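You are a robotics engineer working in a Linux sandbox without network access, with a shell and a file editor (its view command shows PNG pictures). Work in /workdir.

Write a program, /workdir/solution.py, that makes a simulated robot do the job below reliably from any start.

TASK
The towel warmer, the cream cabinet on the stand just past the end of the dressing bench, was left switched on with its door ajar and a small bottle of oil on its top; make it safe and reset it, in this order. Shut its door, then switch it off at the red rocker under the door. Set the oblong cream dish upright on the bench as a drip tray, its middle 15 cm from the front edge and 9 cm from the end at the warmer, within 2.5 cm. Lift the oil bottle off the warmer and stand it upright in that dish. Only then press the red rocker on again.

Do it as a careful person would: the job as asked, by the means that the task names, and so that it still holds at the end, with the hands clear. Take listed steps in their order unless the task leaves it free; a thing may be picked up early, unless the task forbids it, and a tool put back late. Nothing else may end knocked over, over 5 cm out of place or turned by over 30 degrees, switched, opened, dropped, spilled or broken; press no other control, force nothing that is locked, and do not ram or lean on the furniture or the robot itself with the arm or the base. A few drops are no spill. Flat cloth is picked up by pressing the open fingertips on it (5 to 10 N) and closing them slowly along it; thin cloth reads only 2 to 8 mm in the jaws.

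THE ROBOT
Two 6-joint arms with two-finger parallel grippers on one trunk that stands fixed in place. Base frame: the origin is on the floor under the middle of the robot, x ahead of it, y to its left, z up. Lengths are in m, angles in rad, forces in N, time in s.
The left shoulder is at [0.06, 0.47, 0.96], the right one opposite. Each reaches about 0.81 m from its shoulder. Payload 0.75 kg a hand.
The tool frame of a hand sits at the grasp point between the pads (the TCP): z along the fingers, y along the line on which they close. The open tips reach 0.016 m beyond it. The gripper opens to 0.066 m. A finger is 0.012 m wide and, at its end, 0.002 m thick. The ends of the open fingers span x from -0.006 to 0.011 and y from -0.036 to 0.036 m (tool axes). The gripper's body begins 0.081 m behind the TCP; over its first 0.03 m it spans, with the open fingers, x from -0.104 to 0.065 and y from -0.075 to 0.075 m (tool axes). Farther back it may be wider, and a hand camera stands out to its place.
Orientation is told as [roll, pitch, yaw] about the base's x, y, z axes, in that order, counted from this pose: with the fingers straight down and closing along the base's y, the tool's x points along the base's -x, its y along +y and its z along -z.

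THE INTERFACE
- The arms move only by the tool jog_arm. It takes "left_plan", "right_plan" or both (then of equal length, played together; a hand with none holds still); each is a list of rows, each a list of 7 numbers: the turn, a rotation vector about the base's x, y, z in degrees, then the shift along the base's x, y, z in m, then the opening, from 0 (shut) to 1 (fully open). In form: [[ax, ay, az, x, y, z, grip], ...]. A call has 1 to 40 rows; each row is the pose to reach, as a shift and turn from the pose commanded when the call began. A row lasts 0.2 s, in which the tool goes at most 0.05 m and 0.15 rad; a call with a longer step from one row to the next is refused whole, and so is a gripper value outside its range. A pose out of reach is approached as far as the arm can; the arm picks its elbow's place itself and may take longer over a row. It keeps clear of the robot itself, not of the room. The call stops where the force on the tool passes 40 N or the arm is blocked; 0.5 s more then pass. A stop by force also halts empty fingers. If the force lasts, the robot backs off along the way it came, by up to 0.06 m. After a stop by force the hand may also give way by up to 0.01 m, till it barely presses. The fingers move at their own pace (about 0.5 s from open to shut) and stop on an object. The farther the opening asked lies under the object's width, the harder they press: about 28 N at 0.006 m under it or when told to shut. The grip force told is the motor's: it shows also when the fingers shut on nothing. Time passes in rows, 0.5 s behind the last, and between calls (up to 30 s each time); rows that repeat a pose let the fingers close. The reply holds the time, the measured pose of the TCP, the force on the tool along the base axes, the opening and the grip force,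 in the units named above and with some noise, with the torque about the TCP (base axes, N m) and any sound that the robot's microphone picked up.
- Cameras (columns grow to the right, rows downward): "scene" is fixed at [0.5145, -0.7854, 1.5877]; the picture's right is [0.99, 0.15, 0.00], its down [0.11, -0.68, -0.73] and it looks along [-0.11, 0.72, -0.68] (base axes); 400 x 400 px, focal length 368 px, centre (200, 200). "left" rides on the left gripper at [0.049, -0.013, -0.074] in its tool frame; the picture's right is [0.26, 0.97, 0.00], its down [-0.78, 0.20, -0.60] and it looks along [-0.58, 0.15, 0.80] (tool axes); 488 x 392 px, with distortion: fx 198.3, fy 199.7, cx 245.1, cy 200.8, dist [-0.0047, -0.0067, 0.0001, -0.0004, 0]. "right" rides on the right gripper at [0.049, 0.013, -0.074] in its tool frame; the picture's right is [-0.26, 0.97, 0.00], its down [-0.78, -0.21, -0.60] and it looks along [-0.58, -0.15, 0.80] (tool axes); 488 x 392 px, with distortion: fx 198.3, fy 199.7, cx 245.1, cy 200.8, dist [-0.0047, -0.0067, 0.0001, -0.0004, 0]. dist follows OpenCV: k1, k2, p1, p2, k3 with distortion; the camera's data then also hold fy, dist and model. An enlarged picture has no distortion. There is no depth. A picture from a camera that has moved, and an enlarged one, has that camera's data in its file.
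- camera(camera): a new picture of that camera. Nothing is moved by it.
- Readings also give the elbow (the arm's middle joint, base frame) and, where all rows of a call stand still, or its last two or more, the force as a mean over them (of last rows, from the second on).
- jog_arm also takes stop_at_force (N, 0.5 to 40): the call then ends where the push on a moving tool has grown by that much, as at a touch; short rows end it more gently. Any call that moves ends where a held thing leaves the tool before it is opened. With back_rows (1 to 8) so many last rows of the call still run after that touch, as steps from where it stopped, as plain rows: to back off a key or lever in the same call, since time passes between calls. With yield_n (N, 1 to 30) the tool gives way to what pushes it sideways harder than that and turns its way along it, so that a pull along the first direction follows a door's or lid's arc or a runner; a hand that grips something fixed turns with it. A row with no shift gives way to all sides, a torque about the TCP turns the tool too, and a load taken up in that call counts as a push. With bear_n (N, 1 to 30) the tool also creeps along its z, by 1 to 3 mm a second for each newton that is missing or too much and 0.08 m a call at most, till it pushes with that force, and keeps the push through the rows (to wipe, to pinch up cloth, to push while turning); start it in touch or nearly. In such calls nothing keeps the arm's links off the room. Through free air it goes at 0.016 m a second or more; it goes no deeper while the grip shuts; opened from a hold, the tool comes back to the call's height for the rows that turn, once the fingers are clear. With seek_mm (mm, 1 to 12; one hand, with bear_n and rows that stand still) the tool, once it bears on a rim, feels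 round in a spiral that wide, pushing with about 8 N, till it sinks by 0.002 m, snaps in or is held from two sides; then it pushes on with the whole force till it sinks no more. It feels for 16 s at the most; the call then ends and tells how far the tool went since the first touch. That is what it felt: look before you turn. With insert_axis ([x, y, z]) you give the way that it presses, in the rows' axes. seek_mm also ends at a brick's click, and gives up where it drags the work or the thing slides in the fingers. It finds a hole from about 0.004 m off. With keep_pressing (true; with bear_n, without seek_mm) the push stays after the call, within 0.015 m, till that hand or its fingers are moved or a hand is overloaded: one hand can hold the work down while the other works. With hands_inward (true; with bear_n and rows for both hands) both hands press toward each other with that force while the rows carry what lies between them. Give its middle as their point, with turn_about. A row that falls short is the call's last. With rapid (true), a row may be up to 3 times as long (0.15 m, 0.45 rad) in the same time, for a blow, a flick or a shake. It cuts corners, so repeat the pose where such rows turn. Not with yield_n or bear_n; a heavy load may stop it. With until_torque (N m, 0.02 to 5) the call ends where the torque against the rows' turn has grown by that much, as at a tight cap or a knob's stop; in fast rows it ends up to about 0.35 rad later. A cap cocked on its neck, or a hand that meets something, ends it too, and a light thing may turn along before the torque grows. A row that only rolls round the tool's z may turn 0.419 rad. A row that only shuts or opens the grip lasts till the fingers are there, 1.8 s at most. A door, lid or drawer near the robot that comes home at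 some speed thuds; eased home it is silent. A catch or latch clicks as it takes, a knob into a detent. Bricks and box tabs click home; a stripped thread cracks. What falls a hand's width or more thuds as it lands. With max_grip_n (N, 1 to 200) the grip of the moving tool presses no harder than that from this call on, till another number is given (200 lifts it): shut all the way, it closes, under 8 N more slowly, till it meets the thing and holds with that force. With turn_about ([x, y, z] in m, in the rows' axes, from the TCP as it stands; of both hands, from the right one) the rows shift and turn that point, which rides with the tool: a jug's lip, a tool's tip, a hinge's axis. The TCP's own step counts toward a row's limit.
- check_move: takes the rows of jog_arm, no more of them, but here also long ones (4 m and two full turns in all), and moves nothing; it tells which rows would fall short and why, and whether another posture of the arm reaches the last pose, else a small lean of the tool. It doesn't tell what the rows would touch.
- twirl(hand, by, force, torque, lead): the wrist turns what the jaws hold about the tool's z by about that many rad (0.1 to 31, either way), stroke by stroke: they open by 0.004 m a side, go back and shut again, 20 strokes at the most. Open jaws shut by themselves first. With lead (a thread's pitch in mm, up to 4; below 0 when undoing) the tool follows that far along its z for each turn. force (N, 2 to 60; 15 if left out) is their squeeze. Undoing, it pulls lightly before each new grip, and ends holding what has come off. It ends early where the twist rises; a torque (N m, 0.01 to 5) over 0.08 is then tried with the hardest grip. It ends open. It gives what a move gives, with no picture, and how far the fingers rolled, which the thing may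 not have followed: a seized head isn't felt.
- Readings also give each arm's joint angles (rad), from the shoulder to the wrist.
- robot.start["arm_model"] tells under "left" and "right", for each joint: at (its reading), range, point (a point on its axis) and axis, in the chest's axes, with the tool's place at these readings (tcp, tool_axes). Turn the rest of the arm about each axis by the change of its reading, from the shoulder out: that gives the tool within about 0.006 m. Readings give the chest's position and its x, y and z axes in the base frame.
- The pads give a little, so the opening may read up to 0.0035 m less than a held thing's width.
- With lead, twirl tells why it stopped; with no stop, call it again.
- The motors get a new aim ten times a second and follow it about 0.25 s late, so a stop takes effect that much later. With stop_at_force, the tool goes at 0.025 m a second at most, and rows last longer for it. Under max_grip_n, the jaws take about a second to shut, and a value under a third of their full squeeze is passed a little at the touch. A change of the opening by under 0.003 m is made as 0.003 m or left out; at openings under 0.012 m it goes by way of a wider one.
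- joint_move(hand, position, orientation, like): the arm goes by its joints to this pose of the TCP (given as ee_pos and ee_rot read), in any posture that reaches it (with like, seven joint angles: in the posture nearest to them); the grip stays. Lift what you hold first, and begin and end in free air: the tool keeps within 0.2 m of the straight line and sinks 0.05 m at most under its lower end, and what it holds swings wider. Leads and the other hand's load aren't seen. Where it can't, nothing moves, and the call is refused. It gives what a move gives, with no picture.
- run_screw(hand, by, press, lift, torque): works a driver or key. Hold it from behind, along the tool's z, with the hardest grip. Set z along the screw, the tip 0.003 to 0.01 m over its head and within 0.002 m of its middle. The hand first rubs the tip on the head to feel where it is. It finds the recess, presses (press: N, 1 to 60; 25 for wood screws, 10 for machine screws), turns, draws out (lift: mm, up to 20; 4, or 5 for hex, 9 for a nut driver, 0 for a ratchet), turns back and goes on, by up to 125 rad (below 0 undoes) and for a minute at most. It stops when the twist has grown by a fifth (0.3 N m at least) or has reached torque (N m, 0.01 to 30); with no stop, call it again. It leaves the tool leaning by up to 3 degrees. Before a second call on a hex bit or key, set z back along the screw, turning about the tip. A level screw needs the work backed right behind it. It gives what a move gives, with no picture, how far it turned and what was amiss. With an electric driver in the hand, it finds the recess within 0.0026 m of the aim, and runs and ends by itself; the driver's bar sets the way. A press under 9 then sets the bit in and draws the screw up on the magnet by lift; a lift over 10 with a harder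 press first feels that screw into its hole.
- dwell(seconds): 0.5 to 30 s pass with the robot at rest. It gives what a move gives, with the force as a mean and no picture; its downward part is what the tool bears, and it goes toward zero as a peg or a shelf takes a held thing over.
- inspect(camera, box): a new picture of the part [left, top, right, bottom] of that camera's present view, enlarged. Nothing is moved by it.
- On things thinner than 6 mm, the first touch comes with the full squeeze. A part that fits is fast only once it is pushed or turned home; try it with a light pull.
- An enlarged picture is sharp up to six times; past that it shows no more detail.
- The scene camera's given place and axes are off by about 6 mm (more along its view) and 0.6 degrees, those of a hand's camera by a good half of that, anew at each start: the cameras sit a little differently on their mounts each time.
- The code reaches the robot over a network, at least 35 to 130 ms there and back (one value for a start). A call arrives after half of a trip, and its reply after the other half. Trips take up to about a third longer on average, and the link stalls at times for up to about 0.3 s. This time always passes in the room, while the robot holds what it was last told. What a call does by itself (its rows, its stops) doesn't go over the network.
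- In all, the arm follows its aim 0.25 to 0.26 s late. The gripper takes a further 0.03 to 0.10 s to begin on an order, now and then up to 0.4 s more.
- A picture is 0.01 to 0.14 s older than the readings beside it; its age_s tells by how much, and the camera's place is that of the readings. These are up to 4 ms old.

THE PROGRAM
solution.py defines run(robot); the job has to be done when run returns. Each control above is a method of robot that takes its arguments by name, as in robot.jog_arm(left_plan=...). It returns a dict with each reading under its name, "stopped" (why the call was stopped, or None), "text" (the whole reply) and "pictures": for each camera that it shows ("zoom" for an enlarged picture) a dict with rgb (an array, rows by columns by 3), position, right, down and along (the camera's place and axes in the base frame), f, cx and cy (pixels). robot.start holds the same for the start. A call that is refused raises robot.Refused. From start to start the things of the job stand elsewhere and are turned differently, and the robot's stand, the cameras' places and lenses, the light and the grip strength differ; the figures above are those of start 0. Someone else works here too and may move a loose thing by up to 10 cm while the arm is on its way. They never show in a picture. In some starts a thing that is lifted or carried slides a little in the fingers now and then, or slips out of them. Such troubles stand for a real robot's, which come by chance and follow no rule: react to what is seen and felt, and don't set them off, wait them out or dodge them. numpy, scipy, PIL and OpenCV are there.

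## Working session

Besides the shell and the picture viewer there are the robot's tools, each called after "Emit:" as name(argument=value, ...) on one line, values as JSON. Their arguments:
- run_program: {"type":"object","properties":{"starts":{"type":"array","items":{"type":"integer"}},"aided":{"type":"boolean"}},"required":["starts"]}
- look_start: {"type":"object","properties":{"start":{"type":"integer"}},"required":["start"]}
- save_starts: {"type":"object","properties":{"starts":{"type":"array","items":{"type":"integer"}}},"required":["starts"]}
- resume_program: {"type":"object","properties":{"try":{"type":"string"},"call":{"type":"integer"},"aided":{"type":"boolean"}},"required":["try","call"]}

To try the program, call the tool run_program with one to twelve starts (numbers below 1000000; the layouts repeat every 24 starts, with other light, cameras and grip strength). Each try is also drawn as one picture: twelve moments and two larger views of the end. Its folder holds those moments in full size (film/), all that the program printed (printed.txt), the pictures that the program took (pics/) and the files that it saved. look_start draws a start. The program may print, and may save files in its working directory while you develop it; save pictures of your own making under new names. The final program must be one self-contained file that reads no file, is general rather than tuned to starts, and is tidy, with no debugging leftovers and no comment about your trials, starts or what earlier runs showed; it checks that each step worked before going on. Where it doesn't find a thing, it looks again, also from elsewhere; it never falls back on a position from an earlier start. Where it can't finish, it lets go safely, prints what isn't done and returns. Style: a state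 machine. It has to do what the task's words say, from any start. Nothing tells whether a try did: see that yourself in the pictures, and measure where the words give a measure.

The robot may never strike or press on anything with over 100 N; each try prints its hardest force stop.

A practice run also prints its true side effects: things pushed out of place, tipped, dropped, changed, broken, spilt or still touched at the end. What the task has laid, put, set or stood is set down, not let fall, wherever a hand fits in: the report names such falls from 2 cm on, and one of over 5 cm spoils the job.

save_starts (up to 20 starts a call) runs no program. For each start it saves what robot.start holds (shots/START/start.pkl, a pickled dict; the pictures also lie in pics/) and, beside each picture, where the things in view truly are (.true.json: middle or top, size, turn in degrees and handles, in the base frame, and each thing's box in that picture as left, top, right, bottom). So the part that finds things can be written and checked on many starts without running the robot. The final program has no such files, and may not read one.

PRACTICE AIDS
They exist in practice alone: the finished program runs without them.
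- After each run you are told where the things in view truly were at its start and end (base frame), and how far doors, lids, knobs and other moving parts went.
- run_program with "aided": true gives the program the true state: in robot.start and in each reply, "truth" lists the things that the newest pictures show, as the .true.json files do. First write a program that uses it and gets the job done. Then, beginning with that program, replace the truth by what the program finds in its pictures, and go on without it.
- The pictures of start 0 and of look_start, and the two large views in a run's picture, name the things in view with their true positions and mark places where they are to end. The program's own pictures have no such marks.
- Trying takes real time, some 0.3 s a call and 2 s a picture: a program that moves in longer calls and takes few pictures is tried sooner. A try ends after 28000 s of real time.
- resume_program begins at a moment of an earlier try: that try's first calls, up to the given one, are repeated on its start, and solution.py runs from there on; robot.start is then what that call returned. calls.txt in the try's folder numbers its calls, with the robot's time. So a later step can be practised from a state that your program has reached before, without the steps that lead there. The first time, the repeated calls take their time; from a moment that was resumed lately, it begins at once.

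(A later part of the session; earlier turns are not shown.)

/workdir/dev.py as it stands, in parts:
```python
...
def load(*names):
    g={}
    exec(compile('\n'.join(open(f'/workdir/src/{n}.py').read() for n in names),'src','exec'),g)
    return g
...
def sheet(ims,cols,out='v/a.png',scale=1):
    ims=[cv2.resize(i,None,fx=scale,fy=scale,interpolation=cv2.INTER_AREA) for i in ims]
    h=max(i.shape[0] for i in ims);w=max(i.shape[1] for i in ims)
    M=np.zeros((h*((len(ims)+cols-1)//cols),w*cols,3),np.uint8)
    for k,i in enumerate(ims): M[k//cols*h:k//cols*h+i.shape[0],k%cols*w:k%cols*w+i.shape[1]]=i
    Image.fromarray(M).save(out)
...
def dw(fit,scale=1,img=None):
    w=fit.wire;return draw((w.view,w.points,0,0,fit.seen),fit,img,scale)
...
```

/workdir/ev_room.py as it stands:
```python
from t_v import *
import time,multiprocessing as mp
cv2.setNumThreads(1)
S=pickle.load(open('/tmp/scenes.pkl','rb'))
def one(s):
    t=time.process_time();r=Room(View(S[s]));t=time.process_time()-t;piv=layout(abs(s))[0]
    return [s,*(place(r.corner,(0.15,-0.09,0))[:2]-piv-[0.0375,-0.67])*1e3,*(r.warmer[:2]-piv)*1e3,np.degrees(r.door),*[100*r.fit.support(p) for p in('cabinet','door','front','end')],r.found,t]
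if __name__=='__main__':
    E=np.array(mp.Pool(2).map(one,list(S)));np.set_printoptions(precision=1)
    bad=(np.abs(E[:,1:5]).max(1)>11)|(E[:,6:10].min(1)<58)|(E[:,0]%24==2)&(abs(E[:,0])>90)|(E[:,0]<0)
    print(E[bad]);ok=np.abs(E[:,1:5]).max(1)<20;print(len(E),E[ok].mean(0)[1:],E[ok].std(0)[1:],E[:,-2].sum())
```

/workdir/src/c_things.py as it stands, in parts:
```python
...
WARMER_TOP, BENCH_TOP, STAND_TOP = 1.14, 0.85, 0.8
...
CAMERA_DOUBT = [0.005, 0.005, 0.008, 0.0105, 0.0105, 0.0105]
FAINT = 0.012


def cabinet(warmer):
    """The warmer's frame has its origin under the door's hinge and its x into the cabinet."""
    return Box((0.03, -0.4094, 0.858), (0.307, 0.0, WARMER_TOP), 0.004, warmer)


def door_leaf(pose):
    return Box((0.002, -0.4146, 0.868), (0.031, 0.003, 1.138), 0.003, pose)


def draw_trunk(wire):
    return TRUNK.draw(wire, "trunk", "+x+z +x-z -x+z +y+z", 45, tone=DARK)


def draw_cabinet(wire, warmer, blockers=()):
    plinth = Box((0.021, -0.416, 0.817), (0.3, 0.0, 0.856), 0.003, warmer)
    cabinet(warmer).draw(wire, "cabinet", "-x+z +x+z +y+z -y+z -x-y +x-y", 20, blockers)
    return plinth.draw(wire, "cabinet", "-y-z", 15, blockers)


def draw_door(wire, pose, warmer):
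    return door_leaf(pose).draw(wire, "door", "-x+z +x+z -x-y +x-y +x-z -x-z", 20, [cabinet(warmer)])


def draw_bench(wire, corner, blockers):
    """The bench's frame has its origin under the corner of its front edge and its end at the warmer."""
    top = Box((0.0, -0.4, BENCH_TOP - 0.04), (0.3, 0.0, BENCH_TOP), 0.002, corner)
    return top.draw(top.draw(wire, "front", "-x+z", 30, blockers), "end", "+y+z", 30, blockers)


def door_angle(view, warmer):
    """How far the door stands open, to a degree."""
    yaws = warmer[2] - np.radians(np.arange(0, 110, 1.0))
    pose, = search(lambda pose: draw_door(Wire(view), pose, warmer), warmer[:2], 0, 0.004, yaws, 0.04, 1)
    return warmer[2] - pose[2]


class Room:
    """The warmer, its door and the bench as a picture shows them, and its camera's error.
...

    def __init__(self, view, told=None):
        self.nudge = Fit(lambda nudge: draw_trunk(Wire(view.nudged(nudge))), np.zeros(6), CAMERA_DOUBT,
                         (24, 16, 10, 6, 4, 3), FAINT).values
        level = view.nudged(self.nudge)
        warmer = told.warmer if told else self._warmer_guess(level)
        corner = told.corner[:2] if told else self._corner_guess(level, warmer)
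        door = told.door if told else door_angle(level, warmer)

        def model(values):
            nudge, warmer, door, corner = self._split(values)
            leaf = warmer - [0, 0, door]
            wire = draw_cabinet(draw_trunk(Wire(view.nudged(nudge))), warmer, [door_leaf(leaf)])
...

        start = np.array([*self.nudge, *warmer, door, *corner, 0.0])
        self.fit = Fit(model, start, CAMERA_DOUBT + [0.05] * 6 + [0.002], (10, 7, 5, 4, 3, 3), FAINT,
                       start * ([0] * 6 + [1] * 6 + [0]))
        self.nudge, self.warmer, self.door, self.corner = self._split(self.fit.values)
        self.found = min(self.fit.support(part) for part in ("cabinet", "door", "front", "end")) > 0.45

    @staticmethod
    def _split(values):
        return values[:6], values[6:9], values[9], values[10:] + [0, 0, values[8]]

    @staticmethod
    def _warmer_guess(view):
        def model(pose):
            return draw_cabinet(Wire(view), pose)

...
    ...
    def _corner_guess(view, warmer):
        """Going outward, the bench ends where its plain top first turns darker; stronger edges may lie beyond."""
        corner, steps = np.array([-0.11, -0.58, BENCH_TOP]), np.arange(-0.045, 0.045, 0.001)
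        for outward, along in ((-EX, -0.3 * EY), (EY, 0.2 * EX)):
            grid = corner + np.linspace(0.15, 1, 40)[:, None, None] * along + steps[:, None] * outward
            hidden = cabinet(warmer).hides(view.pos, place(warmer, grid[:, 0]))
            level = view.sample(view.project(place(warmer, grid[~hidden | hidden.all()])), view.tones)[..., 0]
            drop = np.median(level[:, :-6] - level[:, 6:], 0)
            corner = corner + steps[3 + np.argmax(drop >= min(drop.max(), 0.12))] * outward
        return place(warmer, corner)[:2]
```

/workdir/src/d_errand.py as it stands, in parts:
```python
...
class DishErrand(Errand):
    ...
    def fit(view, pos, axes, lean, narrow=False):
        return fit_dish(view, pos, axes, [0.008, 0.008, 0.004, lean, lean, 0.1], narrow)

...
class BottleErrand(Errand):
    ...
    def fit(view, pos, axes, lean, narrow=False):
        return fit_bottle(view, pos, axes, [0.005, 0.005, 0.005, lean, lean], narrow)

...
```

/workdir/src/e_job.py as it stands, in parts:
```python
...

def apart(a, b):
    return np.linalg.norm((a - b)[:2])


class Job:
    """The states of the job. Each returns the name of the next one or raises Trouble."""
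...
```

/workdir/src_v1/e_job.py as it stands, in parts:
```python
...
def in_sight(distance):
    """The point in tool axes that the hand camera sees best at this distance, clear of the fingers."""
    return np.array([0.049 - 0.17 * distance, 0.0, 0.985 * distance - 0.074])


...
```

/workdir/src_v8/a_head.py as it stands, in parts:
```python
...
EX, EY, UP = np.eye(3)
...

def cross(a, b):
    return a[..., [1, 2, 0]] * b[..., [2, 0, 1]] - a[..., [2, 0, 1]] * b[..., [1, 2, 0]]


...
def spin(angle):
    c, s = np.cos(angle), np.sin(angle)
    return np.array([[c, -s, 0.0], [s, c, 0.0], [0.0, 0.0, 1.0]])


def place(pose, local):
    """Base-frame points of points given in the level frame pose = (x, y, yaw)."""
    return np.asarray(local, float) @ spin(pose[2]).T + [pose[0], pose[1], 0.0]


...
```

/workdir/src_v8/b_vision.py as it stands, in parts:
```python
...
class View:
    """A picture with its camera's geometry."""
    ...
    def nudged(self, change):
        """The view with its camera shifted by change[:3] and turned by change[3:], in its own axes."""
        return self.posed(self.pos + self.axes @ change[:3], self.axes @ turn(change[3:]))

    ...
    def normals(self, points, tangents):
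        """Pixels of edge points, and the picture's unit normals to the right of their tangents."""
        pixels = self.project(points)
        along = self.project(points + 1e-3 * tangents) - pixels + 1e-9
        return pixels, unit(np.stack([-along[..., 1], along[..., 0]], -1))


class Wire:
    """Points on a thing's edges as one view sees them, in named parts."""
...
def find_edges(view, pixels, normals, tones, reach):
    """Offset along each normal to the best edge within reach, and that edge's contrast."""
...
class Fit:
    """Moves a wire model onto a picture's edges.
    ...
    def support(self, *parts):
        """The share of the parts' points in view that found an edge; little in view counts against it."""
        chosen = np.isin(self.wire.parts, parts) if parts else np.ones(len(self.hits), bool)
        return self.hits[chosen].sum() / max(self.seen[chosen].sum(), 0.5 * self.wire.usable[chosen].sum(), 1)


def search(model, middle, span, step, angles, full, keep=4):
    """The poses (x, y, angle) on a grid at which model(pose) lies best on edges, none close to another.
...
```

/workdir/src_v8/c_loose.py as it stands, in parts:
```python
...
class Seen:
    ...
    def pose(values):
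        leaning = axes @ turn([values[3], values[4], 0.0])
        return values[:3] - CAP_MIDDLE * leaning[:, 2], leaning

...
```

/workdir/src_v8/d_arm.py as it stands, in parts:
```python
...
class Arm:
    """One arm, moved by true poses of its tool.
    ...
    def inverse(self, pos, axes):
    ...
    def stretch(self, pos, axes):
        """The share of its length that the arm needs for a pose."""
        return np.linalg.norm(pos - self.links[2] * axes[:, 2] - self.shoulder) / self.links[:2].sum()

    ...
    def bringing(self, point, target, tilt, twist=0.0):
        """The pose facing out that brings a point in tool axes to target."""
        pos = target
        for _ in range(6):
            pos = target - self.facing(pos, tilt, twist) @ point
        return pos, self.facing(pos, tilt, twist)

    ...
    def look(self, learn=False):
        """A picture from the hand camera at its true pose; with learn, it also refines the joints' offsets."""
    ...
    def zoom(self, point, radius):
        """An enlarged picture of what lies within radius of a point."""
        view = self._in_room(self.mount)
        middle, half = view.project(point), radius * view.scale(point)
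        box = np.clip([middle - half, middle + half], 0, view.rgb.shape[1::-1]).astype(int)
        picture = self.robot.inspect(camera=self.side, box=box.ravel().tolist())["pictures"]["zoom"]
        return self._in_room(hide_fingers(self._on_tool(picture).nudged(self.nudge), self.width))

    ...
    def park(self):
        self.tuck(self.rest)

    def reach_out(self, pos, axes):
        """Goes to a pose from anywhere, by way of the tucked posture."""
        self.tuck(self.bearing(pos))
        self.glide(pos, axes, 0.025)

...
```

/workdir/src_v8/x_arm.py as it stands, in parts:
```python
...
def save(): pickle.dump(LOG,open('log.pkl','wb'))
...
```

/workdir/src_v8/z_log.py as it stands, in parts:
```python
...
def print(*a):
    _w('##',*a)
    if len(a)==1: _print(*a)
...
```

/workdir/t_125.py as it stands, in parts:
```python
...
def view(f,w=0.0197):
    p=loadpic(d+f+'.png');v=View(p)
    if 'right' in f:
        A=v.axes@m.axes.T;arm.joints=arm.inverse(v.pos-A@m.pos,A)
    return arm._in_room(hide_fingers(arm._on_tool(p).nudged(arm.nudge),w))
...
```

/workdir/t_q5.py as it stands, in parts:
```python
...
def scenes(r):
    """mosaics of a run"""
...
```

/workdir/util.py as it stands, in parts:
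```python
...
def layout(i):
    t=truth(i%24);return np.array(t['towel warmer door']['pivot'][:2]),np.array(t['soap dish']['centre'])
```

View /workdir/v/a.png

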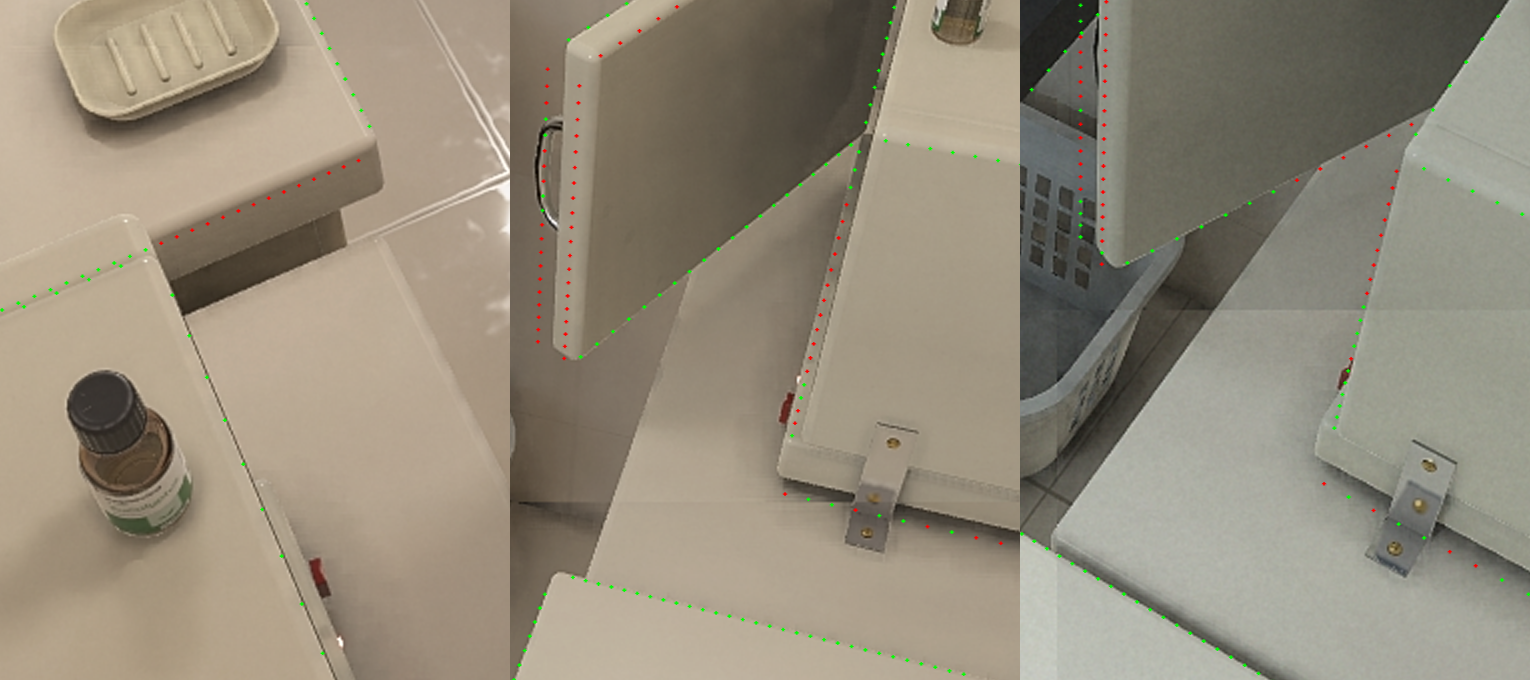

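```bash
cd /workdir; python - <<'E'
p='src/c_things.py';t=open(p).read()
a=t.index('    def __init__(self, view, told=None):');b=t.index('    @staticmethod\n    def _split')
t=t[:a]+'''    def __init__(self, view, told=None):
        def model(values):
            nudge, warmer, door, corner = self._split(values)
            leaf = warmer - [0, 0, door]
            wire = draw_cabinet(draw_trunk(Wire(view.nudged(nudge))), warmer, [door_leaf(leaf)])
            return draw_bench(draw_door(wire, leaf, warmer), corner, [cabinet(warmer), door_leaf(leaf)])

        def fit_from(warmer, door, corner):
            start = np.array([*nudge, *warmer, door, *corner[:2], 0.0])
            return Fit(model, start, CAMERA_DOUBT + [0.05] * 6 + [0.002], (10, 7, 5, 4, 3, 3), FAINT,
                       start * ([0] * 6 + [1] * 6 + [0]))

        nudge = Fit(lambda nudge: draw_trunk(Wire(view.nudged(nudge))), np.zeros(6), CAMERA_DOUBT,
                    (24, 16, 10, 6, 4, 3), FAINT).values
        guesses = [(told.warmer, told.door, told.corner)] if told else self._guesses(view.nudged(nudge))
        self.fit = max((fit_from(*guess) for guess in guesses), key=Fit.support)
        self.nudge, self.warmer, self.door, self.corner = self._split(self.fit.values)
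        self.found = min(self.fit.support(part) for part in ("cabinet", "door", "front", "end")) > 0.45

'''+t[b:]
a=t.index('    @staticmethod\n    def _warmer_guess');b=t.index('    @staticmethod\n    def _corner_guess')
t=t[:a]+'''    def _guesses(self, view):
        """Seams and shadows run beside the cabinet's edges, so places round the likeliest one are given too."""
        def model(pose):
            return draw_cabinet(Wire(view), pose)

        poses = search(model, np.array([0.55, 0.55]), (0.18, 0.23), 0.012, np.radians(np.arange(-24, 25, 6)), 0.04)
        best = max((Fit(model, pose, [0.02, 0.02, 0.05], (10, 6, 4), FAINT) for pose in poses), key=Fit.support)
        return [(warmer, door_angle(view, warmer), self._corner_guess(view, warmer))
                for warmer in best.values + 0.015 * np.array([0 * EX, EX, -EX, EY, -EY])]

'''+t[b:]
t=t.replace("return place(warmer, corner)[:2]","return place(warmer, corner)")
open(p,'w').write(t)
E
OMP_NUM_THREADS=1 python ev_room.py
```

```text
[[  49.    -0.5   -9.2    2.   -37.4   27.3   84.5   53.1  100.    93.3    1.     3.2]
 [  66.    -3.4    7.4  -13.5   -6.9   24.    78.5   56.2  100.   100.     1.     3.2]
 [ 122.    -1.6   -0.4   -1.3    0.5   24.8   74.    95.7  100.    93.3    1.     2.9]
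 [  98.    -0.2   11.2    3.1   -1.1   26.1   55.    60.7  100.   100.     1.     2.7]
 [ -98.     0.4   14.3    3.7   17.7   24.8   57.5   93.2  100.    53.3    1.     2.6]
 [-122.     0.5   14.1    3.8   17.5   24.8   57.5   89.8  100.    53.3    1.     2.5]]
110 [-0.6 -0.5 -0.2 -0.3 24.9 81.  92.1 97.1 97.3  1.   3.1] [0.7 3.  1.9 3.3 0.2 8.8 8.9 6.8 8.2 0.  0.1] 110.0
```

```bash
cd /workdir; cat > t_rm.py <<'E'
from t_v import *
import sys
S=pickle.load(open('/tmp/scenes.pkl','rb'));ims=[];np.set_printoptions(precision=1)
F=[];_i=Fit.__init__
def i(self,*a,**k):
    _i(self,*a,**k)
    if len(self.values)==13: F.append(self)
Fit.__init__=i
for s in map(int,sys.argv[1:]):
    F.clear();v=View(S[s]);r=Room(v);piv=layout(abs(s))[0]
    for f in F: print(s,(f.values[6:8]-piv)*1e3,np.degrees(f.values[8:10]),(f.values[10:12]-piv-[-0.1125,-0.58])*1e3,f.hits.sum(),f.seen.sum(),round(f.support(),3),[round(float(f.support(p)),2) for p in('trunk','cabinet','door','front','end')],f.values[:6]*1e3)
    ims.append(dw(r.fit))
sheet(ims[:2],2)
E
python t_rm.py 49 66 98
```

```text
49 [ 0.4 -8.9] [-0.1 24.9] [-0.1 -7.9] 231 325 0.711 [0.66, 0.7, 0.61, 1.0, 1.0] [-3.5 -3.1 -8.5  3.7 -1.8 -5.4]
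49 [  5.1 -31.8] [ 0.  24.5] [-0.6 -9.7] 197 325 0.606 [0.66, 0.37, 0.51, 1.0, 1.0] [-0.2 -0.  -1.5  5.4 -4.7 -0.1]
49 [ -9.5 -38.4] [ 0.  25.3] [-0.6 -9.6] 201 328 0.613 [0.65, 0.49, 0.46, 1.0, 1.0] [-1.  -0.4 -2.8  5.2 -4.  -1.3]
49 [ 0.4 -8.8] [-0.1 24.9] [-0.1 -7.8] 231 325 0.711 [0.66, 0.7, 0.61, 1.0, 1.0] [-3.5 -3.1 -8.5  3.7 -1.8 -5.4]
49 [  2.  -37.4] [ 0.1 27.3] [-0.7 -9.4] 231 324 0.713 [0.67, 0.85, 0.53, 1.0, 0.93] [ 0.4 -1.  -1.8  4.8 -5.  -0.1]
66 [-13.5  -6.9] [-0.2 24. ] [-3.2  7.8] 262 334 0.784 [0.76, 0.79, 0.56, 1.0, 1.0] [ 1.3  0.4  8.3 -8.2 -3.1 -1.8]
66 [-13.6  -7.3] [-0.1 20.1] [-3.3  7.5] 251 354 0.709 [0.74, 0.79, 0.35, 1.0, 1.0] [ 1.8  0.6  8.2 -8.2 -3.4 -1.5]
66 [-13.4  -6.9] [-0.2 24. ] [-3.2  7.8] 260 334 0.778 [0.74, 0.79, 0.55, 1.0, 1.0] [ 1.3  0.4  8.3 -8.2 -3.1 -1.9]
66 [-13.5  -6.8] [-0.2 24. ] [-3.2  7.8] 262 334 0.784 [0.76, 0.79, 0.55, 1.0, 1.0] [ 1.2  0.4  8.3 -8.2 -3.1 -1.9]
66 [-13.7  -7.1] [-0.1 24. ] [-3.2  7.7] 261 334 0.781 [0.74, 0.79, 0.55, 1.0, 1.0] [ 1.3  0.5  8.4 -8.2 -3.1 -1.8]
98 [ 3.7 17.4] [-0.2 24.8] [ 0.8 14.6] 172 204 0.843 [0.77, 0.57, 0.86, 1.0, 0.53] [-0.  -0.2 -0.3 -2.1 -8.7 10.4]
98 [22.5 18.6] [-0.1 -1.3] [ 0.2 11.2] 113 154 0.734 [0.77, 0.28, 0.5, 1.0, 0.47] [-1.4  1.2  1.5 -1.7 -7.   9.5]
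98 [-3.6 17.9] [-0.1 24. ] [ 0.2 14.7] 155 204 0.76 [0.77, 0.42, 0.68, 1.0, 0.53] [-1.1  1.1  2.1 -1.  -7.7  9.5]
98 [ 3.7 17.7] [-0.2 24.8] [ 0.8 14.8] 171 205 0.834 [0.77, 0.57, 0.85, 1.0, 0.53] [ 0.1 -0.1 -0.5 -2.3 -8.7 10.4]
98 [ 3.1 -1.1] [-0.1 26.1] [ 0.  11.5] 136 157 0.866 [0.79, 0.55, 0.61, 1.0, 1.0] [-1.6  1.5  2.  -1.6 -6.7  9.3]
```

View /workdir/v/a.png

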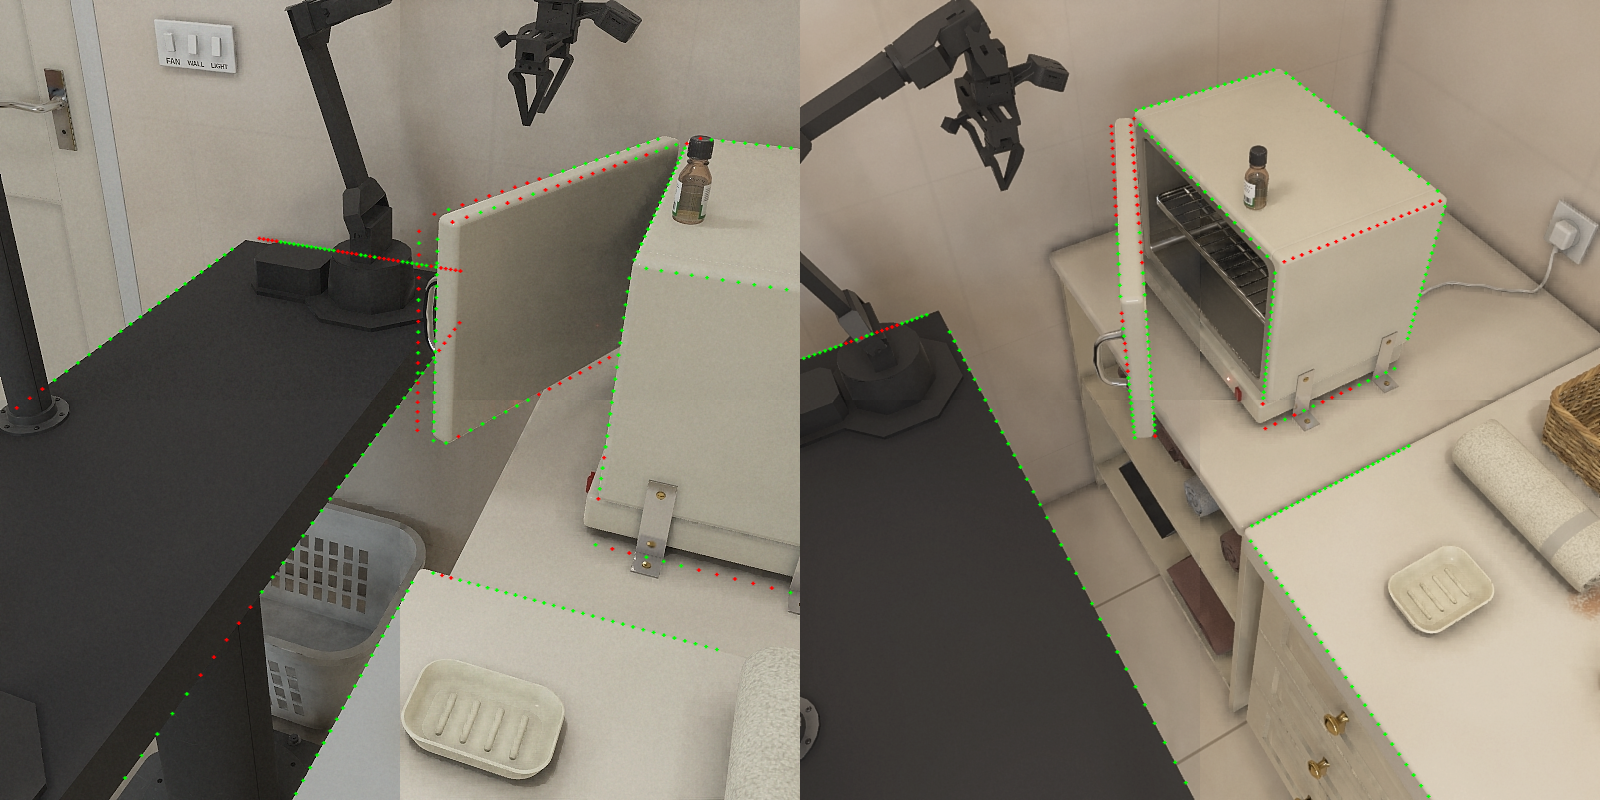

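```bash
cd /workdir; sed -i 's/"trunk", "+x+z +x-z -x+z +y+z", 45/"trunk", "+x+z +x-z -x+z +y+z -y+z", 45/' src/c_things.py
cat > ev_room2.py <<'E'
from t_v import *
import time,multiprocessing as mp
cv2.setNumThreads(1)
S=pickle.load(open('/tmp/scenes.pkl','rb'))
F=[];_i=Fit.__init__
def i(self,*a,**k):
    _i(self,*a,**k)
    if len(self.values)==13: F.append(self)
Fit.__init__=i
_g=Room._guesses
def gs(self,view):
    G=_g(self,view);w,d,c=G[0]
    w2=np.array([*(c-spin(w[2])@[-0.1125,-0.58,0])[:2],w[2]])
    wt=np.array([*PIV[0],0.])
    return G+[(w2,door_angle(view,w2),c),(wt,np.radians(25),wt+[-0.1125,-0.58,0])]
Room._guesses=gs;PIV=[0]
def one(s):
    F.clear();piv=PIV[0]=layout(abs(s))[0];Room(View(S[s]));out=[]
    for f in F:
        w=f.wire;px,n=w.view.normals(w.points,w.tangents);off,st=find_edges(w.view,px,n,w.tones,3)
        out.append([s,*(f.values[6:8]-piv)*1e3,*(f.values[10:12]-piv-[-0.1125,-0.58])*1e3,np.degrees(f.values[9]),100*f.support(),100*np.mean([f.support(p) for p in('cabinet','door','front','end')]),100*(f.hits*np.sqrt(np.minimum(st/.1,1))).sum()/f.seen.sum()])
    return out
if __name__=='__main__':
    np.save('/tmp/cand.npy',np.array(mp.Pool(2).map(one,list(S))))
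E
OMP_NUM_THREADS=1 python ev_room2.py; cat > ev_room3.py <<'E'
import numpy as np;np.set_printoptions(precision=1,suppress=True,linewidth=200)
C=np.load('/tmp/cand.npy');gap=np.linalg.norm(C[...,1:3]-C[...,3:5],axis=-1)
for idx in ([0],[5],[0,5],[0,1,2,3,4],[0,3,4,5],[0,1,2,3,4,5],[6]):
  for m in (6,8):
    for k in (0,.3):
        c=C[:,idx];b=c[np.arange(len(c)),(c[...,m]-k*gap[:,idx]).argmax(1)];e=np.abs(b[:,1:5]).max(1)
        if len(idx)>1 or (m==6 and k==0): print(idx,m,k,'rms',np.sqrt((b[:,1:5]**2).mean(0)),[(int(x[0]),int(y)) for x,y in zip(b,e) if y>9.5])
E
python ev_room3.py
```

```text
[0] 6 0 rms [2.1 3.9 1.  2.3] [(1002, 15), (66, 13), (27, 9), (128, 11), (96, 16), (98, 10), (-98, 9), (-122, 10)]
[5] 6 0 rms [2.5 3.5 1.  2.2] [(66, 13), (73, 10), (37, 10), (86, 10), (96, 16), (-98, 9), (-122, 9)]
[0, 5] 6 0 rms [2.  3.3 0.9 2.3] [(66, 13), (27, 9), (96, 16), (-98, 9), (-122, 9)]
[0, 5] 6 0.3 rms [2.  3.3 0.9 2.2] [(66, 13), (27, 9), (96, 16), (-98, 9), (-122, 9)]
[0, 5] 8 0 rms [2.  3.3 0.9 2.2] [(66, 13), (27, 9), (96, 16), (-98, 9), (-122, 10)]
[0, 5] 8 0.3 rms [2.  3.3 0.9 2.2] [(66, 13), (27, 9), (96, 16), (-98, 9), (-122, 10)]
[0, 1, 2, 3, 4] 6 0 rms [2.  4.6 0.9 2.3] [(49, 37), (66, 13), (27, 9), (98, 9), (-98, 9), (-122, 9)]
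[0, 1, 2, 3, 4] 6 0.3 rms [2.  2.9 0.9 2.2] [(66, 13), (27, 9), (98, 9), (-98, 9), (-122, 9)]
[0, 1, 2, 3, 4] 8 0 rms [2.  3.  0.9 2.2] [(66, 13), (27, 9), (98, 9), (-98, 9), (-122, 9)]
[0, 1, 2, 3, 4] 8 0.3 rms [2.  2.9 0.9 2.2] [(66, 13), (27, 9), (98, 9), (-98, 9), (-122, 9)]
[0, 3, 4, 5] 6 0 rms [1.9 4.6 0.9 2.3] [(49, 37), (66, 13), (27, 9), (-98, 12), (-122, 12)]
[0, 3, 4, 5] 6 0.3 rms [1.9 3.  0.9 2.2] [(66, 13), (27, 9), (-98, 12), (-122, 12)]
[0, 3, 4, 5] 8 0 rms [1.9 3.1 0.9 2.2] [(66, 13), (27, 9), (-98, 12), (-122, 12)]
[0, 3, 4, 5] 8 0.3 rms [1.9 3.  0.9 2.2] [(66, 13), (27, 9), (-98, 12), (-122, 12)]
[0, 1, 2, 3, 4, 5] 6 0 rms [2.  4.6 0.9 2.3] [(49, 37), (66, 13), (27, 9), (98, 9), (-98, 9), (-122, 9)]
[0, 1, 2, 3, 4, 5] 6 0.3 rms [2.  2.9 0.9 2.2] [(66, 13), (27, 9), (98, 9), (-98, 9), (-122, 9)]
[0, 1, 2, 3, 4, 5] 8 0 rms [2.  3.  0.9 2.2] [(66, 13), (27, 9), (98, 9), (-98, 9), (-122, 9)]
[0, 1, 2, 3, 4, 5] 8 0.3 rms [2.  2.8 0.9 2.2] [(66, 13), (27, 9), (-98, 9), (-122, 9)]
[6] 6 0 rms [1.9 2.5 0.9 2.2] [(66, 13)]
```

```bash
cd /workdir; python - <<'E'
p='src/c_things.py';t=open(p).read()
def rep(a,b):
    global t
    assert t.count(a)==1,a
    t=t.replace(a,b)
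rep('''FAINT = 0.012
''','''FAINT = 0.012
NEAR_CORNER = np.array([-0.11, -0.58, BENCH_TOP])  # about where the bench's corner lies in the warmer's frame
''')
rep('''        nudge = Fit(lambda nudge''','''        def merit(fit):
            _, warmer, _, corner = self._split(fit.values)
            return fit.support() - 3 * apart(corner, place(warmer, NEAR_CORNER))

        nudge = Fit(lambda nudge''')
rep("for guess in guesses), key=Fit.support)","for guess in guesses), key=merit)")
rep("np.array([-0.11, -0.58, BENCH_TOP]), np.arange","NEAR_CORNER, np.arange")
open(p,'w').write(t)
p='src/e_job.py';t=open(p).read()
rep('''def apart(a, b):
    return np.linalg.norm((a - b)[:2])


''','')
open(p,'w').write(t)
p='src/a_head.py';t=open(p).read()
rep('''def cross(a, b):''','''def apart(a, b):
    return np.linalg.norm((a - b)[:2])


def cross(a, b):''')
open(p,'w').write(t)
E
OMP_NUM_THREADS=1 python ev_room.py
cat > src/z_over.py <<'E'


import pickle
def run(robot):
    job=Job(robot);arm=job.right;out=[]
    for target,d,tilt in (((0.5,0.1,0.95),0.6,45),((0.5,0.15,0.95),0.68,38),((0.5,0.1,0.95),0.52,32)):
        arm.reach_out(*arm.bringing(in_sight(d),np.array(target),np.radians(tilt)))
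        v=arm.look(learn=True);z=arm.zoom(np.array(target),0.35)
        out.append([{**x.__dict__} for x in (v,z)]);print(arm.pose[0].round(3),end=' ')
    arm.park()
    pickle.dump(out,open('over.pkl','wb'))
E
./mk.sh a_head b_vision c_things c_loose d_arm d_errand e_job z_over
python - <<'E'
from t_v import *
class R: pass
R.start=start(1000)
a=Arm(R,'right',0)
for target,d,tilt in (((0.5,0.1,0.95),0.6,45),((0.5,0.15,0.95),0.68,38),((0.5,0.1,0.95),0.52,32)):
    p,A=a.bringing(in_sight(d),np.array(target),np.radians(tilt));print(p,a.stretch(p,A),a.inverse(p,A))
print(R.start['arm_model']['right']['range'],a.joints,a.links)
E
```

```text
[[  66.    -3.4    7.5  -13.5   -6.8   24.    79.3   55.   100.   100.     1.     2.8]
 [ 122.    -1.6   -0.4   -1.3    0.5   24.8   74.    95.7  100.    93.3    1.     3. ]
 [  98.    -0.     3.2   -5.    -9.6   25.3   32.5   95.2  100.   100.     0.     2.8]
 [ -98.    -0.1    3.3   -5.1   -9.6   25.2   35.    95.2  100.   100.     0.     2.7]
 [-122.     0.     3.2   -4.8   -9.6   25.3   32.5  100.   100.   100.     0.     2.7]]
110 [-0.6 -0.9 -0.4 -0.9 24.9 80.3 92.2 97.2 98.1  1.   3. ] [ 0.7  2.   2.   2.7  0.2 11.2  9.   6.7  5.6  0.2  0.2] 107.0
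[ 0.2537 -0.2191  1.2781] 0.8118499948199138 [ 0.9134 -0.251   1.247  -0.      1.3602  0.    ]
[ 0.2045 -0.2663  1.2643] 0.7216347097155165 [ 0.9536 -0.5425  1.5294  0.      1.2471 -0.    ]
[ 0.2602 -0.2107  1.1488] 0.5520438248662426 [ 0.9134 -0.4787  1.9721  0.      0.6359 -0.    ]
[[-3.05433, 3.05433], [-1.81514, 1.22173], [0.0, 0.0], [0.03491, 3.10669], [-3.05433, 3.05433], [-1.8326, 2.19911], [-3.05433, 3.05433]] [ 0.     -0.1411  1.3871  0.002   1.901  -0.002 ] [0.3058 0.3    0.1997]
```

Emit:
run_program(starts=[98,3,4,6,1,49,66,11], aided=true)

```text
start 98: the program ran to its end; ended at 26 s after 16 calls; force stops 0; side effects: none; picture: runs/038_start98/film.png
truly, at the start (base frame, m): towel warmer door middle [0.488, 0.293, 0.999], turned to 25.0 degrees (shut 0.0, open 110.0); towel warmer switch middle [0.578, 0.13, 0.834], turned to 7.0 degrees (shut -7.0, open 7.0); soap dish middle [0.537, -0.203, 0.862], turned 180.0 degrees; dressing bench top top [0.84, -0.86, 0.85], turned -180.0 degrees; oil dropper bottle middle [0.63, 0.19, 1.18], turned 180.0 degrees; lid middle [0.63, 0.19, 1.214], turned -180.0 degrees
truly, at the end (base frame, m): towel warmer door middle [0.488, 0.293, 0.999], turned to 25.0 degrees (shut 0.0, open 110.0); towel warmer switch middle [0.578, 0.13, 0.834], turned to 7.0 degrees (shut -7.0, open 7.0); soap dish middle [0.537, -0.203, 0.862], turned 180.0 degrees; oil dropper bottle middle [0.63, 0.19, 1.18], turned 180.0 degrees; lid middle [0.63, 0.19, 1.214], turned -180.0 degrees
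truly, parts that move: towel warmer door turns from 0 (shut) to 110 (open) degrees: 25 at the start, 25 to 25 on the way, 25 at the end; towel warmer switch turns from -7 (shut) to 7 (open) degrees: 7 at the start, 7 to 7 on the way, 7 at the end
[ 0.255 -0.219  1.274] [ 0.204 -0.265  1.265] [ 0.26  -0.212  1.15 ]

start 3: the program ran to its end; ended at 25 s after 16 calls; force stops 0; side effects: none; picture: runs/038_start3/film.png
truly, at the start (base frame, m): towel warmer door middle [0.388, 0.293, 0.999], turned to 25.0 degrees (shut 0.0, open 110.0); soap dish middle [0.417, -0.188, 0.862], turned 180.0 degrees; oil dropper bottle middle [0.53, 0.19, 1.18], turned 180.0 degrees; lid middle [0.53, 0.19, 1.214], turned -180.0 degrees
truly, at the end (base frame, m): towel warmer door middle [0.388, 0.293, 0.999], turned to 25.0 degrees (shut 0.0, open 110.0); towel warmer switch middle [0.478, 0.13, 0.834], turned to 7.0 degrees (shut -7.0, open 7.0); soap dish middle [0.417, -0.188, 0.862], turned 180.0 degrees; oil dropper bottle middle [0.53, 0.19, 1.18], turned 180.0 degrees; lid middle [0.53, 0.19, 1.214], turned -180.0 degrees
truly, parts that move: towel warmer door turns from 0 (shut) to 110 (open) degrees: 25 at the start, 25 to 25 on the way, 25 at the end; towel warmer switch turns from -7 (shut) to 7 (open) degrees: 7 at the start, 7 to 7 on the way, 7 at the end
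[ 0.253 -0.217  1.278] [ 0.204 -0.265  1.265] [ 0.26  -0.212  1.149]

start 4: the program ran to its end; ended at 24 s after 15 calls; force stops 0; side effects: none; picture: runs/038_start4/film.png
truly, at the start (base frame, m): towel warmer door middle [0.438, 0.443, 0.999], turned to 25.0 degrees (shut 0.0, open 110.0); soap dish middle [0.482, -0.242, 0.862], turned 180.0 degrees; dressing bench top top [0.79, -0.71, 0.85], turned -180.0 degrees; oil dropper bottle middle [0.58, 0.34, 1.18], turned 180.0 degrees; lid middle [0.58, 0.34, 1.214], turned -180.0 degrees
truly, at the end (base frame, m): towel warmer door middle [0.438, 0.443, 0.999], turned to 25.0 degrees (shut 0.0, open 110.0); towel warmer switch middle [0.528, 0.28, 0.834], turned to 7.0 degrees (shut -7.0, open 7.0); soap dish middle [0.482, -0.242, 0.862], turned 180.0 degrees; oil dropper bottle middle [0.58, 0.34, 1.18], turned 180.0 degrees; lid middle [0.58, 0.34, 1.214], turned -180.0 degrees
truly, parts that move: towel warmer door turns from 0 (shut) to 110 (open) degrees: 25 at the start, 25 to 25 on the way, 25 at the end; towel warmer switch turns from -7 (shut) to 7 (open) degrees: 7 at the start, 7 to 7 on the way, 7 at the end
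[ 0.25  -0.216  1.271] [ 0.205 -0.269  1.27 ] [ 0.262 -0.213  1.155]

start 6: the program ran to its end; ended at 24 s after 16 calls; force stops 0; side effects: none; picture: runs/038_start6/film.png
truly, at the start (base frame, m): towel warmer door middle [0.538, 0.343, 0.999], turned to 25.0 degrees (shut 0.0, open 110.0); soap dish middle [0.558, -0.358, 0.862], turned 180.0 degrees; dressing bench top top [0.89, -0.81, 0.85], turned -180.0 degrees; oil dropper bottle middle [0.68, 0.24, 1.18], turned 180.0 degrees; lid middle [0.68, 0.24, 1.214], turned -180.0 degrees
truly, at the end (base frame, m): towel warmer door middle [0.538, 0.343, 0.999], turned to 25.0 degrees (shut 0.0, open 110.0); towel warmer switch middle [0.628, 0.18, 0.834], turned to 7.0 degrees (shut -7.0, open 7.0); soap dish middle [0.558, -0.358, 0.862], turned 180.0 degrees; oil dropper bottle middle [0.68, 0.24, 1.18], turned 180.0 degrees; lid middle [0.68, 0.24, 1.214], turned -180.0 degrees
truly, parts that move: towel warmer door turns from 0 (shut) to 110 (open) degrees: 25 at the start, 25 to 25 on the way, 25 at the end; towel warmer switch turns from -7 (shut) to 7 (open) degrees: 7 at the start, 7 to 7 on the way, 7 at the end
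[ 0.254 -0.222  1.273] [ 0.204 -0.265  1.265] [ 0.261 -0.21   1.149]

start 1: the program ran to its end; ended at 25 s after 16 calls; force stops 0; side effects: none; picture: runs/038_start1/film.png
truly, at the start (base frame, m): towel warmer door middle [0.388, 0.293, 0.999], turned to 25.0 degrees (shut 0.0, open 110.0); soap dish middle [0.468, -0.259, 0.862], turned 180.0 degrees; dressing bench top top [0.74, -0.86, 0.85], turned -180.0 degrees; oil dropper bottle middle [0.53, 0.19, 1.18], turned 180.0 degrees; lid middle [0.53, 0.19, 1.214], turned -180.0 degrees; rubber duck middle [0.629, -0.51, 0.888], turned -140.0 degrees
truly, at the end (base frame, m): towel warmer door middle [0.388, 0.293, 0.999], turned to 25.0 degrees (shut 0.0, open 110.0); towel warmer switch middle [0.478, 0.13, 0.834], turned to 7.0 degrees (shut -7.0, open 7.0); soap dish middle [0.468, -0.259, 0.862], turned 180.0 degrees; oil dropper bottle middle [0.53, 0.19, 1.18], turned 180.0 degrees; lid middle [0.53, 0.19, 1.214], turned -180.0 degrees
truly, parts that move: towel warmer door turns from 0 (shut) to 110 (open) degrees: 25 at the start, 25 to 25 on the way, 25 at the end; towel warmer switch turns from -7 (shut) to 7 (open) degrees: 7 at the start, 7 to 7 on the way, 7 at the end
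[ 0.256 -0.221  1.269] [ 0.203 -0.266  1.266] [ 0.261 -0.212  1.15 ]

start 49: the program ran to its end; ended at 25 s after 16 calls; force stops 0; side effects: none; picture: runs/038_start49/film.png
truly, at the start (base frame, m): towel warmer door middle [0.388, 0.293, 0.999], turned to 25.0 degrees (shut 0.0, open 110.0); soap dish middle [0.468, -0.259, 0.862], turned 180.0 degrees; dressing bench top top [0.74, -0.86, 0.85], turned -180.0 degrees; oil dropper bottle middle [0.53, 0.19, 1.18], turned 180.0 degrees; lid middle [0.53, 0.19, 1.214], turned -180.0 degrees; rubber duck middle [0.629, -0.51, 0.888], turned -140.0 degrees
truly, at the end (base frame, m): towel warmer door middle [0.388, 0.293, 0.999], turned to 25.0 degrees (shut 0.0, open 110.0); towel warmer switch middle [0.478, 0.13, 0.834], turned to 7.0 degrees (shut -7.0, open 7.0); soap dish middle [0.468, -0.259, 0.862], turned 180.0 degrees; oil dropper bottle middle [0.53, 0.19, 1.18], turned 180.0 degrees; lid middle [0.53, 0.19, 1.214], turned -180.0 degrees
truly, parts that move: towel warmer door turns from 0 (shut) to 110 (open) degrees: 25 at the start, 25 to 25 on the way, 25 at the end; towel warmer switch turns from -7 (shut) to 7 (open) degrees: 7 at the start, 7 to 7 on the way, 7 at the end
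[ 0.258 -0.223  1.271] [ 0.204 -0.265  1.265] [ 0.26  -0.213  1.149]

start 66: the program ran to its end; ended at 25 s after 16 calls; force stops 0; side effects: none; picture: runs/038_start66/film.png
truly, at the start (base frame, m): towel warmer door middle [0.438, 0.343, 0.999], turned to 25.0 degrees (shut 0.0, open 110.0); soap dish middle [0.564, -0.249, 0.862], turned 180.0 degrees; dressing bench top top [0.79, -0.81, 0.85], turned -180.0 degrees; oil dropper bottle middle [0.58, 0.24, 1.18], turned 180.0 degrees; lid middle [0.58, 0.24, 1.214], turned -180.0 degrees
truly, at the end (base frame, m): towel warmer door middle [0.438, 0.343, 0.999], turned to 25.0 degrees (shut 0.0, open 110.0); towel warmer switch middle [0.528, 0.18, 0.834], turned to 7.0 degrees (shut -7.0, open 7.0); soap dish middle [0.564, -0.249, 0.862], turned 180.0 degrees; oil dropper bottle middle [0.58, 0.24, 1.18], turned 180.0 degrees; lid middle [0.58, 0.24, 1.214], turned -180.0 degrees
truly, parts that move: towel warmer door turns from 0 (shut) to 110 (open) degrees: 25 at the start, 25 to 25 on the way, 25 at the end; towel warmer switch turns from -7 (shut) to 7 (open) degrees: 7 at the start, 7 to 7 on the way, 7 at the end
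[ 0.256 -0.218  1.274] [ 0.204 -0.267  1.266] [ 0.262 -0.213  1.148]

start 11: the program ran to its end; ended at 25 s after 16 calls; force stops 0; side effects: none; picture: runs/038_start11/film.png
truly, at the start (base frame, m): towel warmer door middle [0.438, 0.443, 0.999], turned to 25.0 degrees (shut 0.0, open 110.0); soap dish middle [0.619, -0.302, 0.862], turned 180.0 degrees; dressing bench top top [0.79, -0.71, 0.85], turned -180.0 degrees; oil dropper bottle middle [0.58, 0.34, 1.18], turned 180.0 degrees; lid middle [0.58, 0.34, 1.214], turned -180.0 degrees
truly, at the end (base frame, m): towel warmer door middle [0.438, 0.443, 0.999], turned to 25.0 degrees (shut 0.0, open 110.0); towel warmer switch middle [0.528, 0.28, 0.834], turned to 7.0 degrees (shut -7.0, open 7.0); soap dish middle [0.619, -0.302, 0.862], turned 180.0 degrees; oil dropper bottle middle [0.58, 0.34, 1.18], turned 180.0 degrees; lid middle [0.58, 0.34, 1.214], turned -180.0 degrees
truly, parts that move: towel warmer door turns from 0 (shut) to 110 (open) degrees: 25 at the start, 25 to 25 on the way, 25 at the end; towel warmer switch turns from -7 (shut) to 7 (open) degrees: 7 at the start, 7 to 7 on the way, 7 at the end
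[ 0.256 -0.221  1.27 ] [ 0.204 -0.265  1.262] [ 0.261 -0.212  1.149]
```

```bash
cd /workdir; cat > ev_over.py <<'E'
from t_v import *
import multiprocessing as mp
cv2.setNumThreads(1)
def mk(d):
    v=View.__new__(View);v.__dict__.update(d);return v
def one(a):
    d,k,z=a;s=int(d.split('start')[1]);v=mk(pickle.load(open(d+'/over.pkl','rb'))[k][z]);piv=layout(s)[0]
    try: r=Room(v)
    except Exception as e: print(repr(e));return [s,k,z]+[0]*10,v.rgb
    return [s,k,z,*(r.corner[:2]-piv-[-0.1125,-0.58])*1e3,*(r.warmer[:2]-piv)*1e3,np.degrees(r.door),*[100*r.fit.support(p) for p in('cabinet','door','front','end')],r.found],dw(r.fit)
if __name__=='__main__':
    A=[(d,k,z) for k in range(3) for z in (0,) for d in sorted(glob.glob('runs/038_*'))]
    R=mp.Pool(2).map(one,A);np.set_printoptions(precision=0);print(np.array([r[0] for r in R]))
    sheet([R[i][1] for i in (0,8,16,2,10,18)],3)
E
OMP_NUM_THREADS=1 python ev_over.py
```

```text
[[  1.   0.   0.  16.   3.  -5.  -9.  24.  79.  82.   0. 100.   0.]
 [ 11.   0.   0.  -1.  -2.   2.  -1.  25.  76.  96.  67. 100.   1.]
 [  3.   0.   0.  -6.   2.  -5. -11.   2.  82.  68.   0. 100.   0.]
 [  4.   0.   0.  -2.   4. -17. -14.   0.  90.  70.  67. 100.   1.]
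 [ 49.   0.   0.  -5.   8.  -2.  -7.  23.  79.  92.   0.  79.   0.]
 [  6.   0.   0.  -3.   5.  -8.  -8.  24.  81.  92.  73. 100.   1.]
 [ 66.   0.   0. -18.  -2.  -7. -15.  24.  83.  86.   0. 100.   0.]
 [ 98.   0.   0. -19.   3. -14. -12.   3.  80.  71.   0.  97.   0.]
 [  1.   1.   0.  14.   2.  -9. -12.  24.  76.  89.   0. 100.   0.]
 [ 11.   1.   0.  -2.  -2.   4.  -2.  21.  80.  68.  53. 100.   1.]
 [  3.   1.   0. -11.   6.  -5.  -9.  23.  86.  86.   0.  95.   0.]
 [  4.   1.   0.  -2.   3.   1.   3.  25.  81.  98.  27. 100.   0.]
 [ 49.   1.   0.  13.   2.  -7. -11.  24.  77.  84.   0. 100.   0.]
 [  6.   1.   0.  -6.   1.  -4.   1.  24.  60.  94.  60. 100.   1.]
 [ 66.   1.   0. -39.  -4. -26. -27.   0.  85.  67.   0. 100.   0.]
 [ 98.   1.   0. -23.   2.  -6.  -8.  24.  80.  82.   0.  97.   0.]
 [  1.   2.   0.  23.  -1.  20.  -1.   3.  67.  56.   0. 100.   0.]
 [ 11.   2.   0.  -6.  -6.   2.  -7.   0.  92.  83.  13. 100.   0.]
 [  3.   2.   0.  67. 143. 201. 107.   0.  88.  75.   0.  57.   0.]
 [  4.   2.   0. -13. 170. 166. 115.  35.  94.  48.  27.  47.   0.]
 [ 49.   2.   0.  24.   3.  14.  -0.   0.  93.  73.   0.  86.   0.]
 [  6.   2.   0.   9. 136.  87.  46.  26.  87.  72.  29.  70.   0.]
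 [ 66.   2.   0.  40. 143. 187.  99.  -1.  93.  60.   0.  60.   0.]
 [ 98.   2.   0.  23.   2.   4.  -0.   1.  90.  73.   0.  97.   0.]]
```

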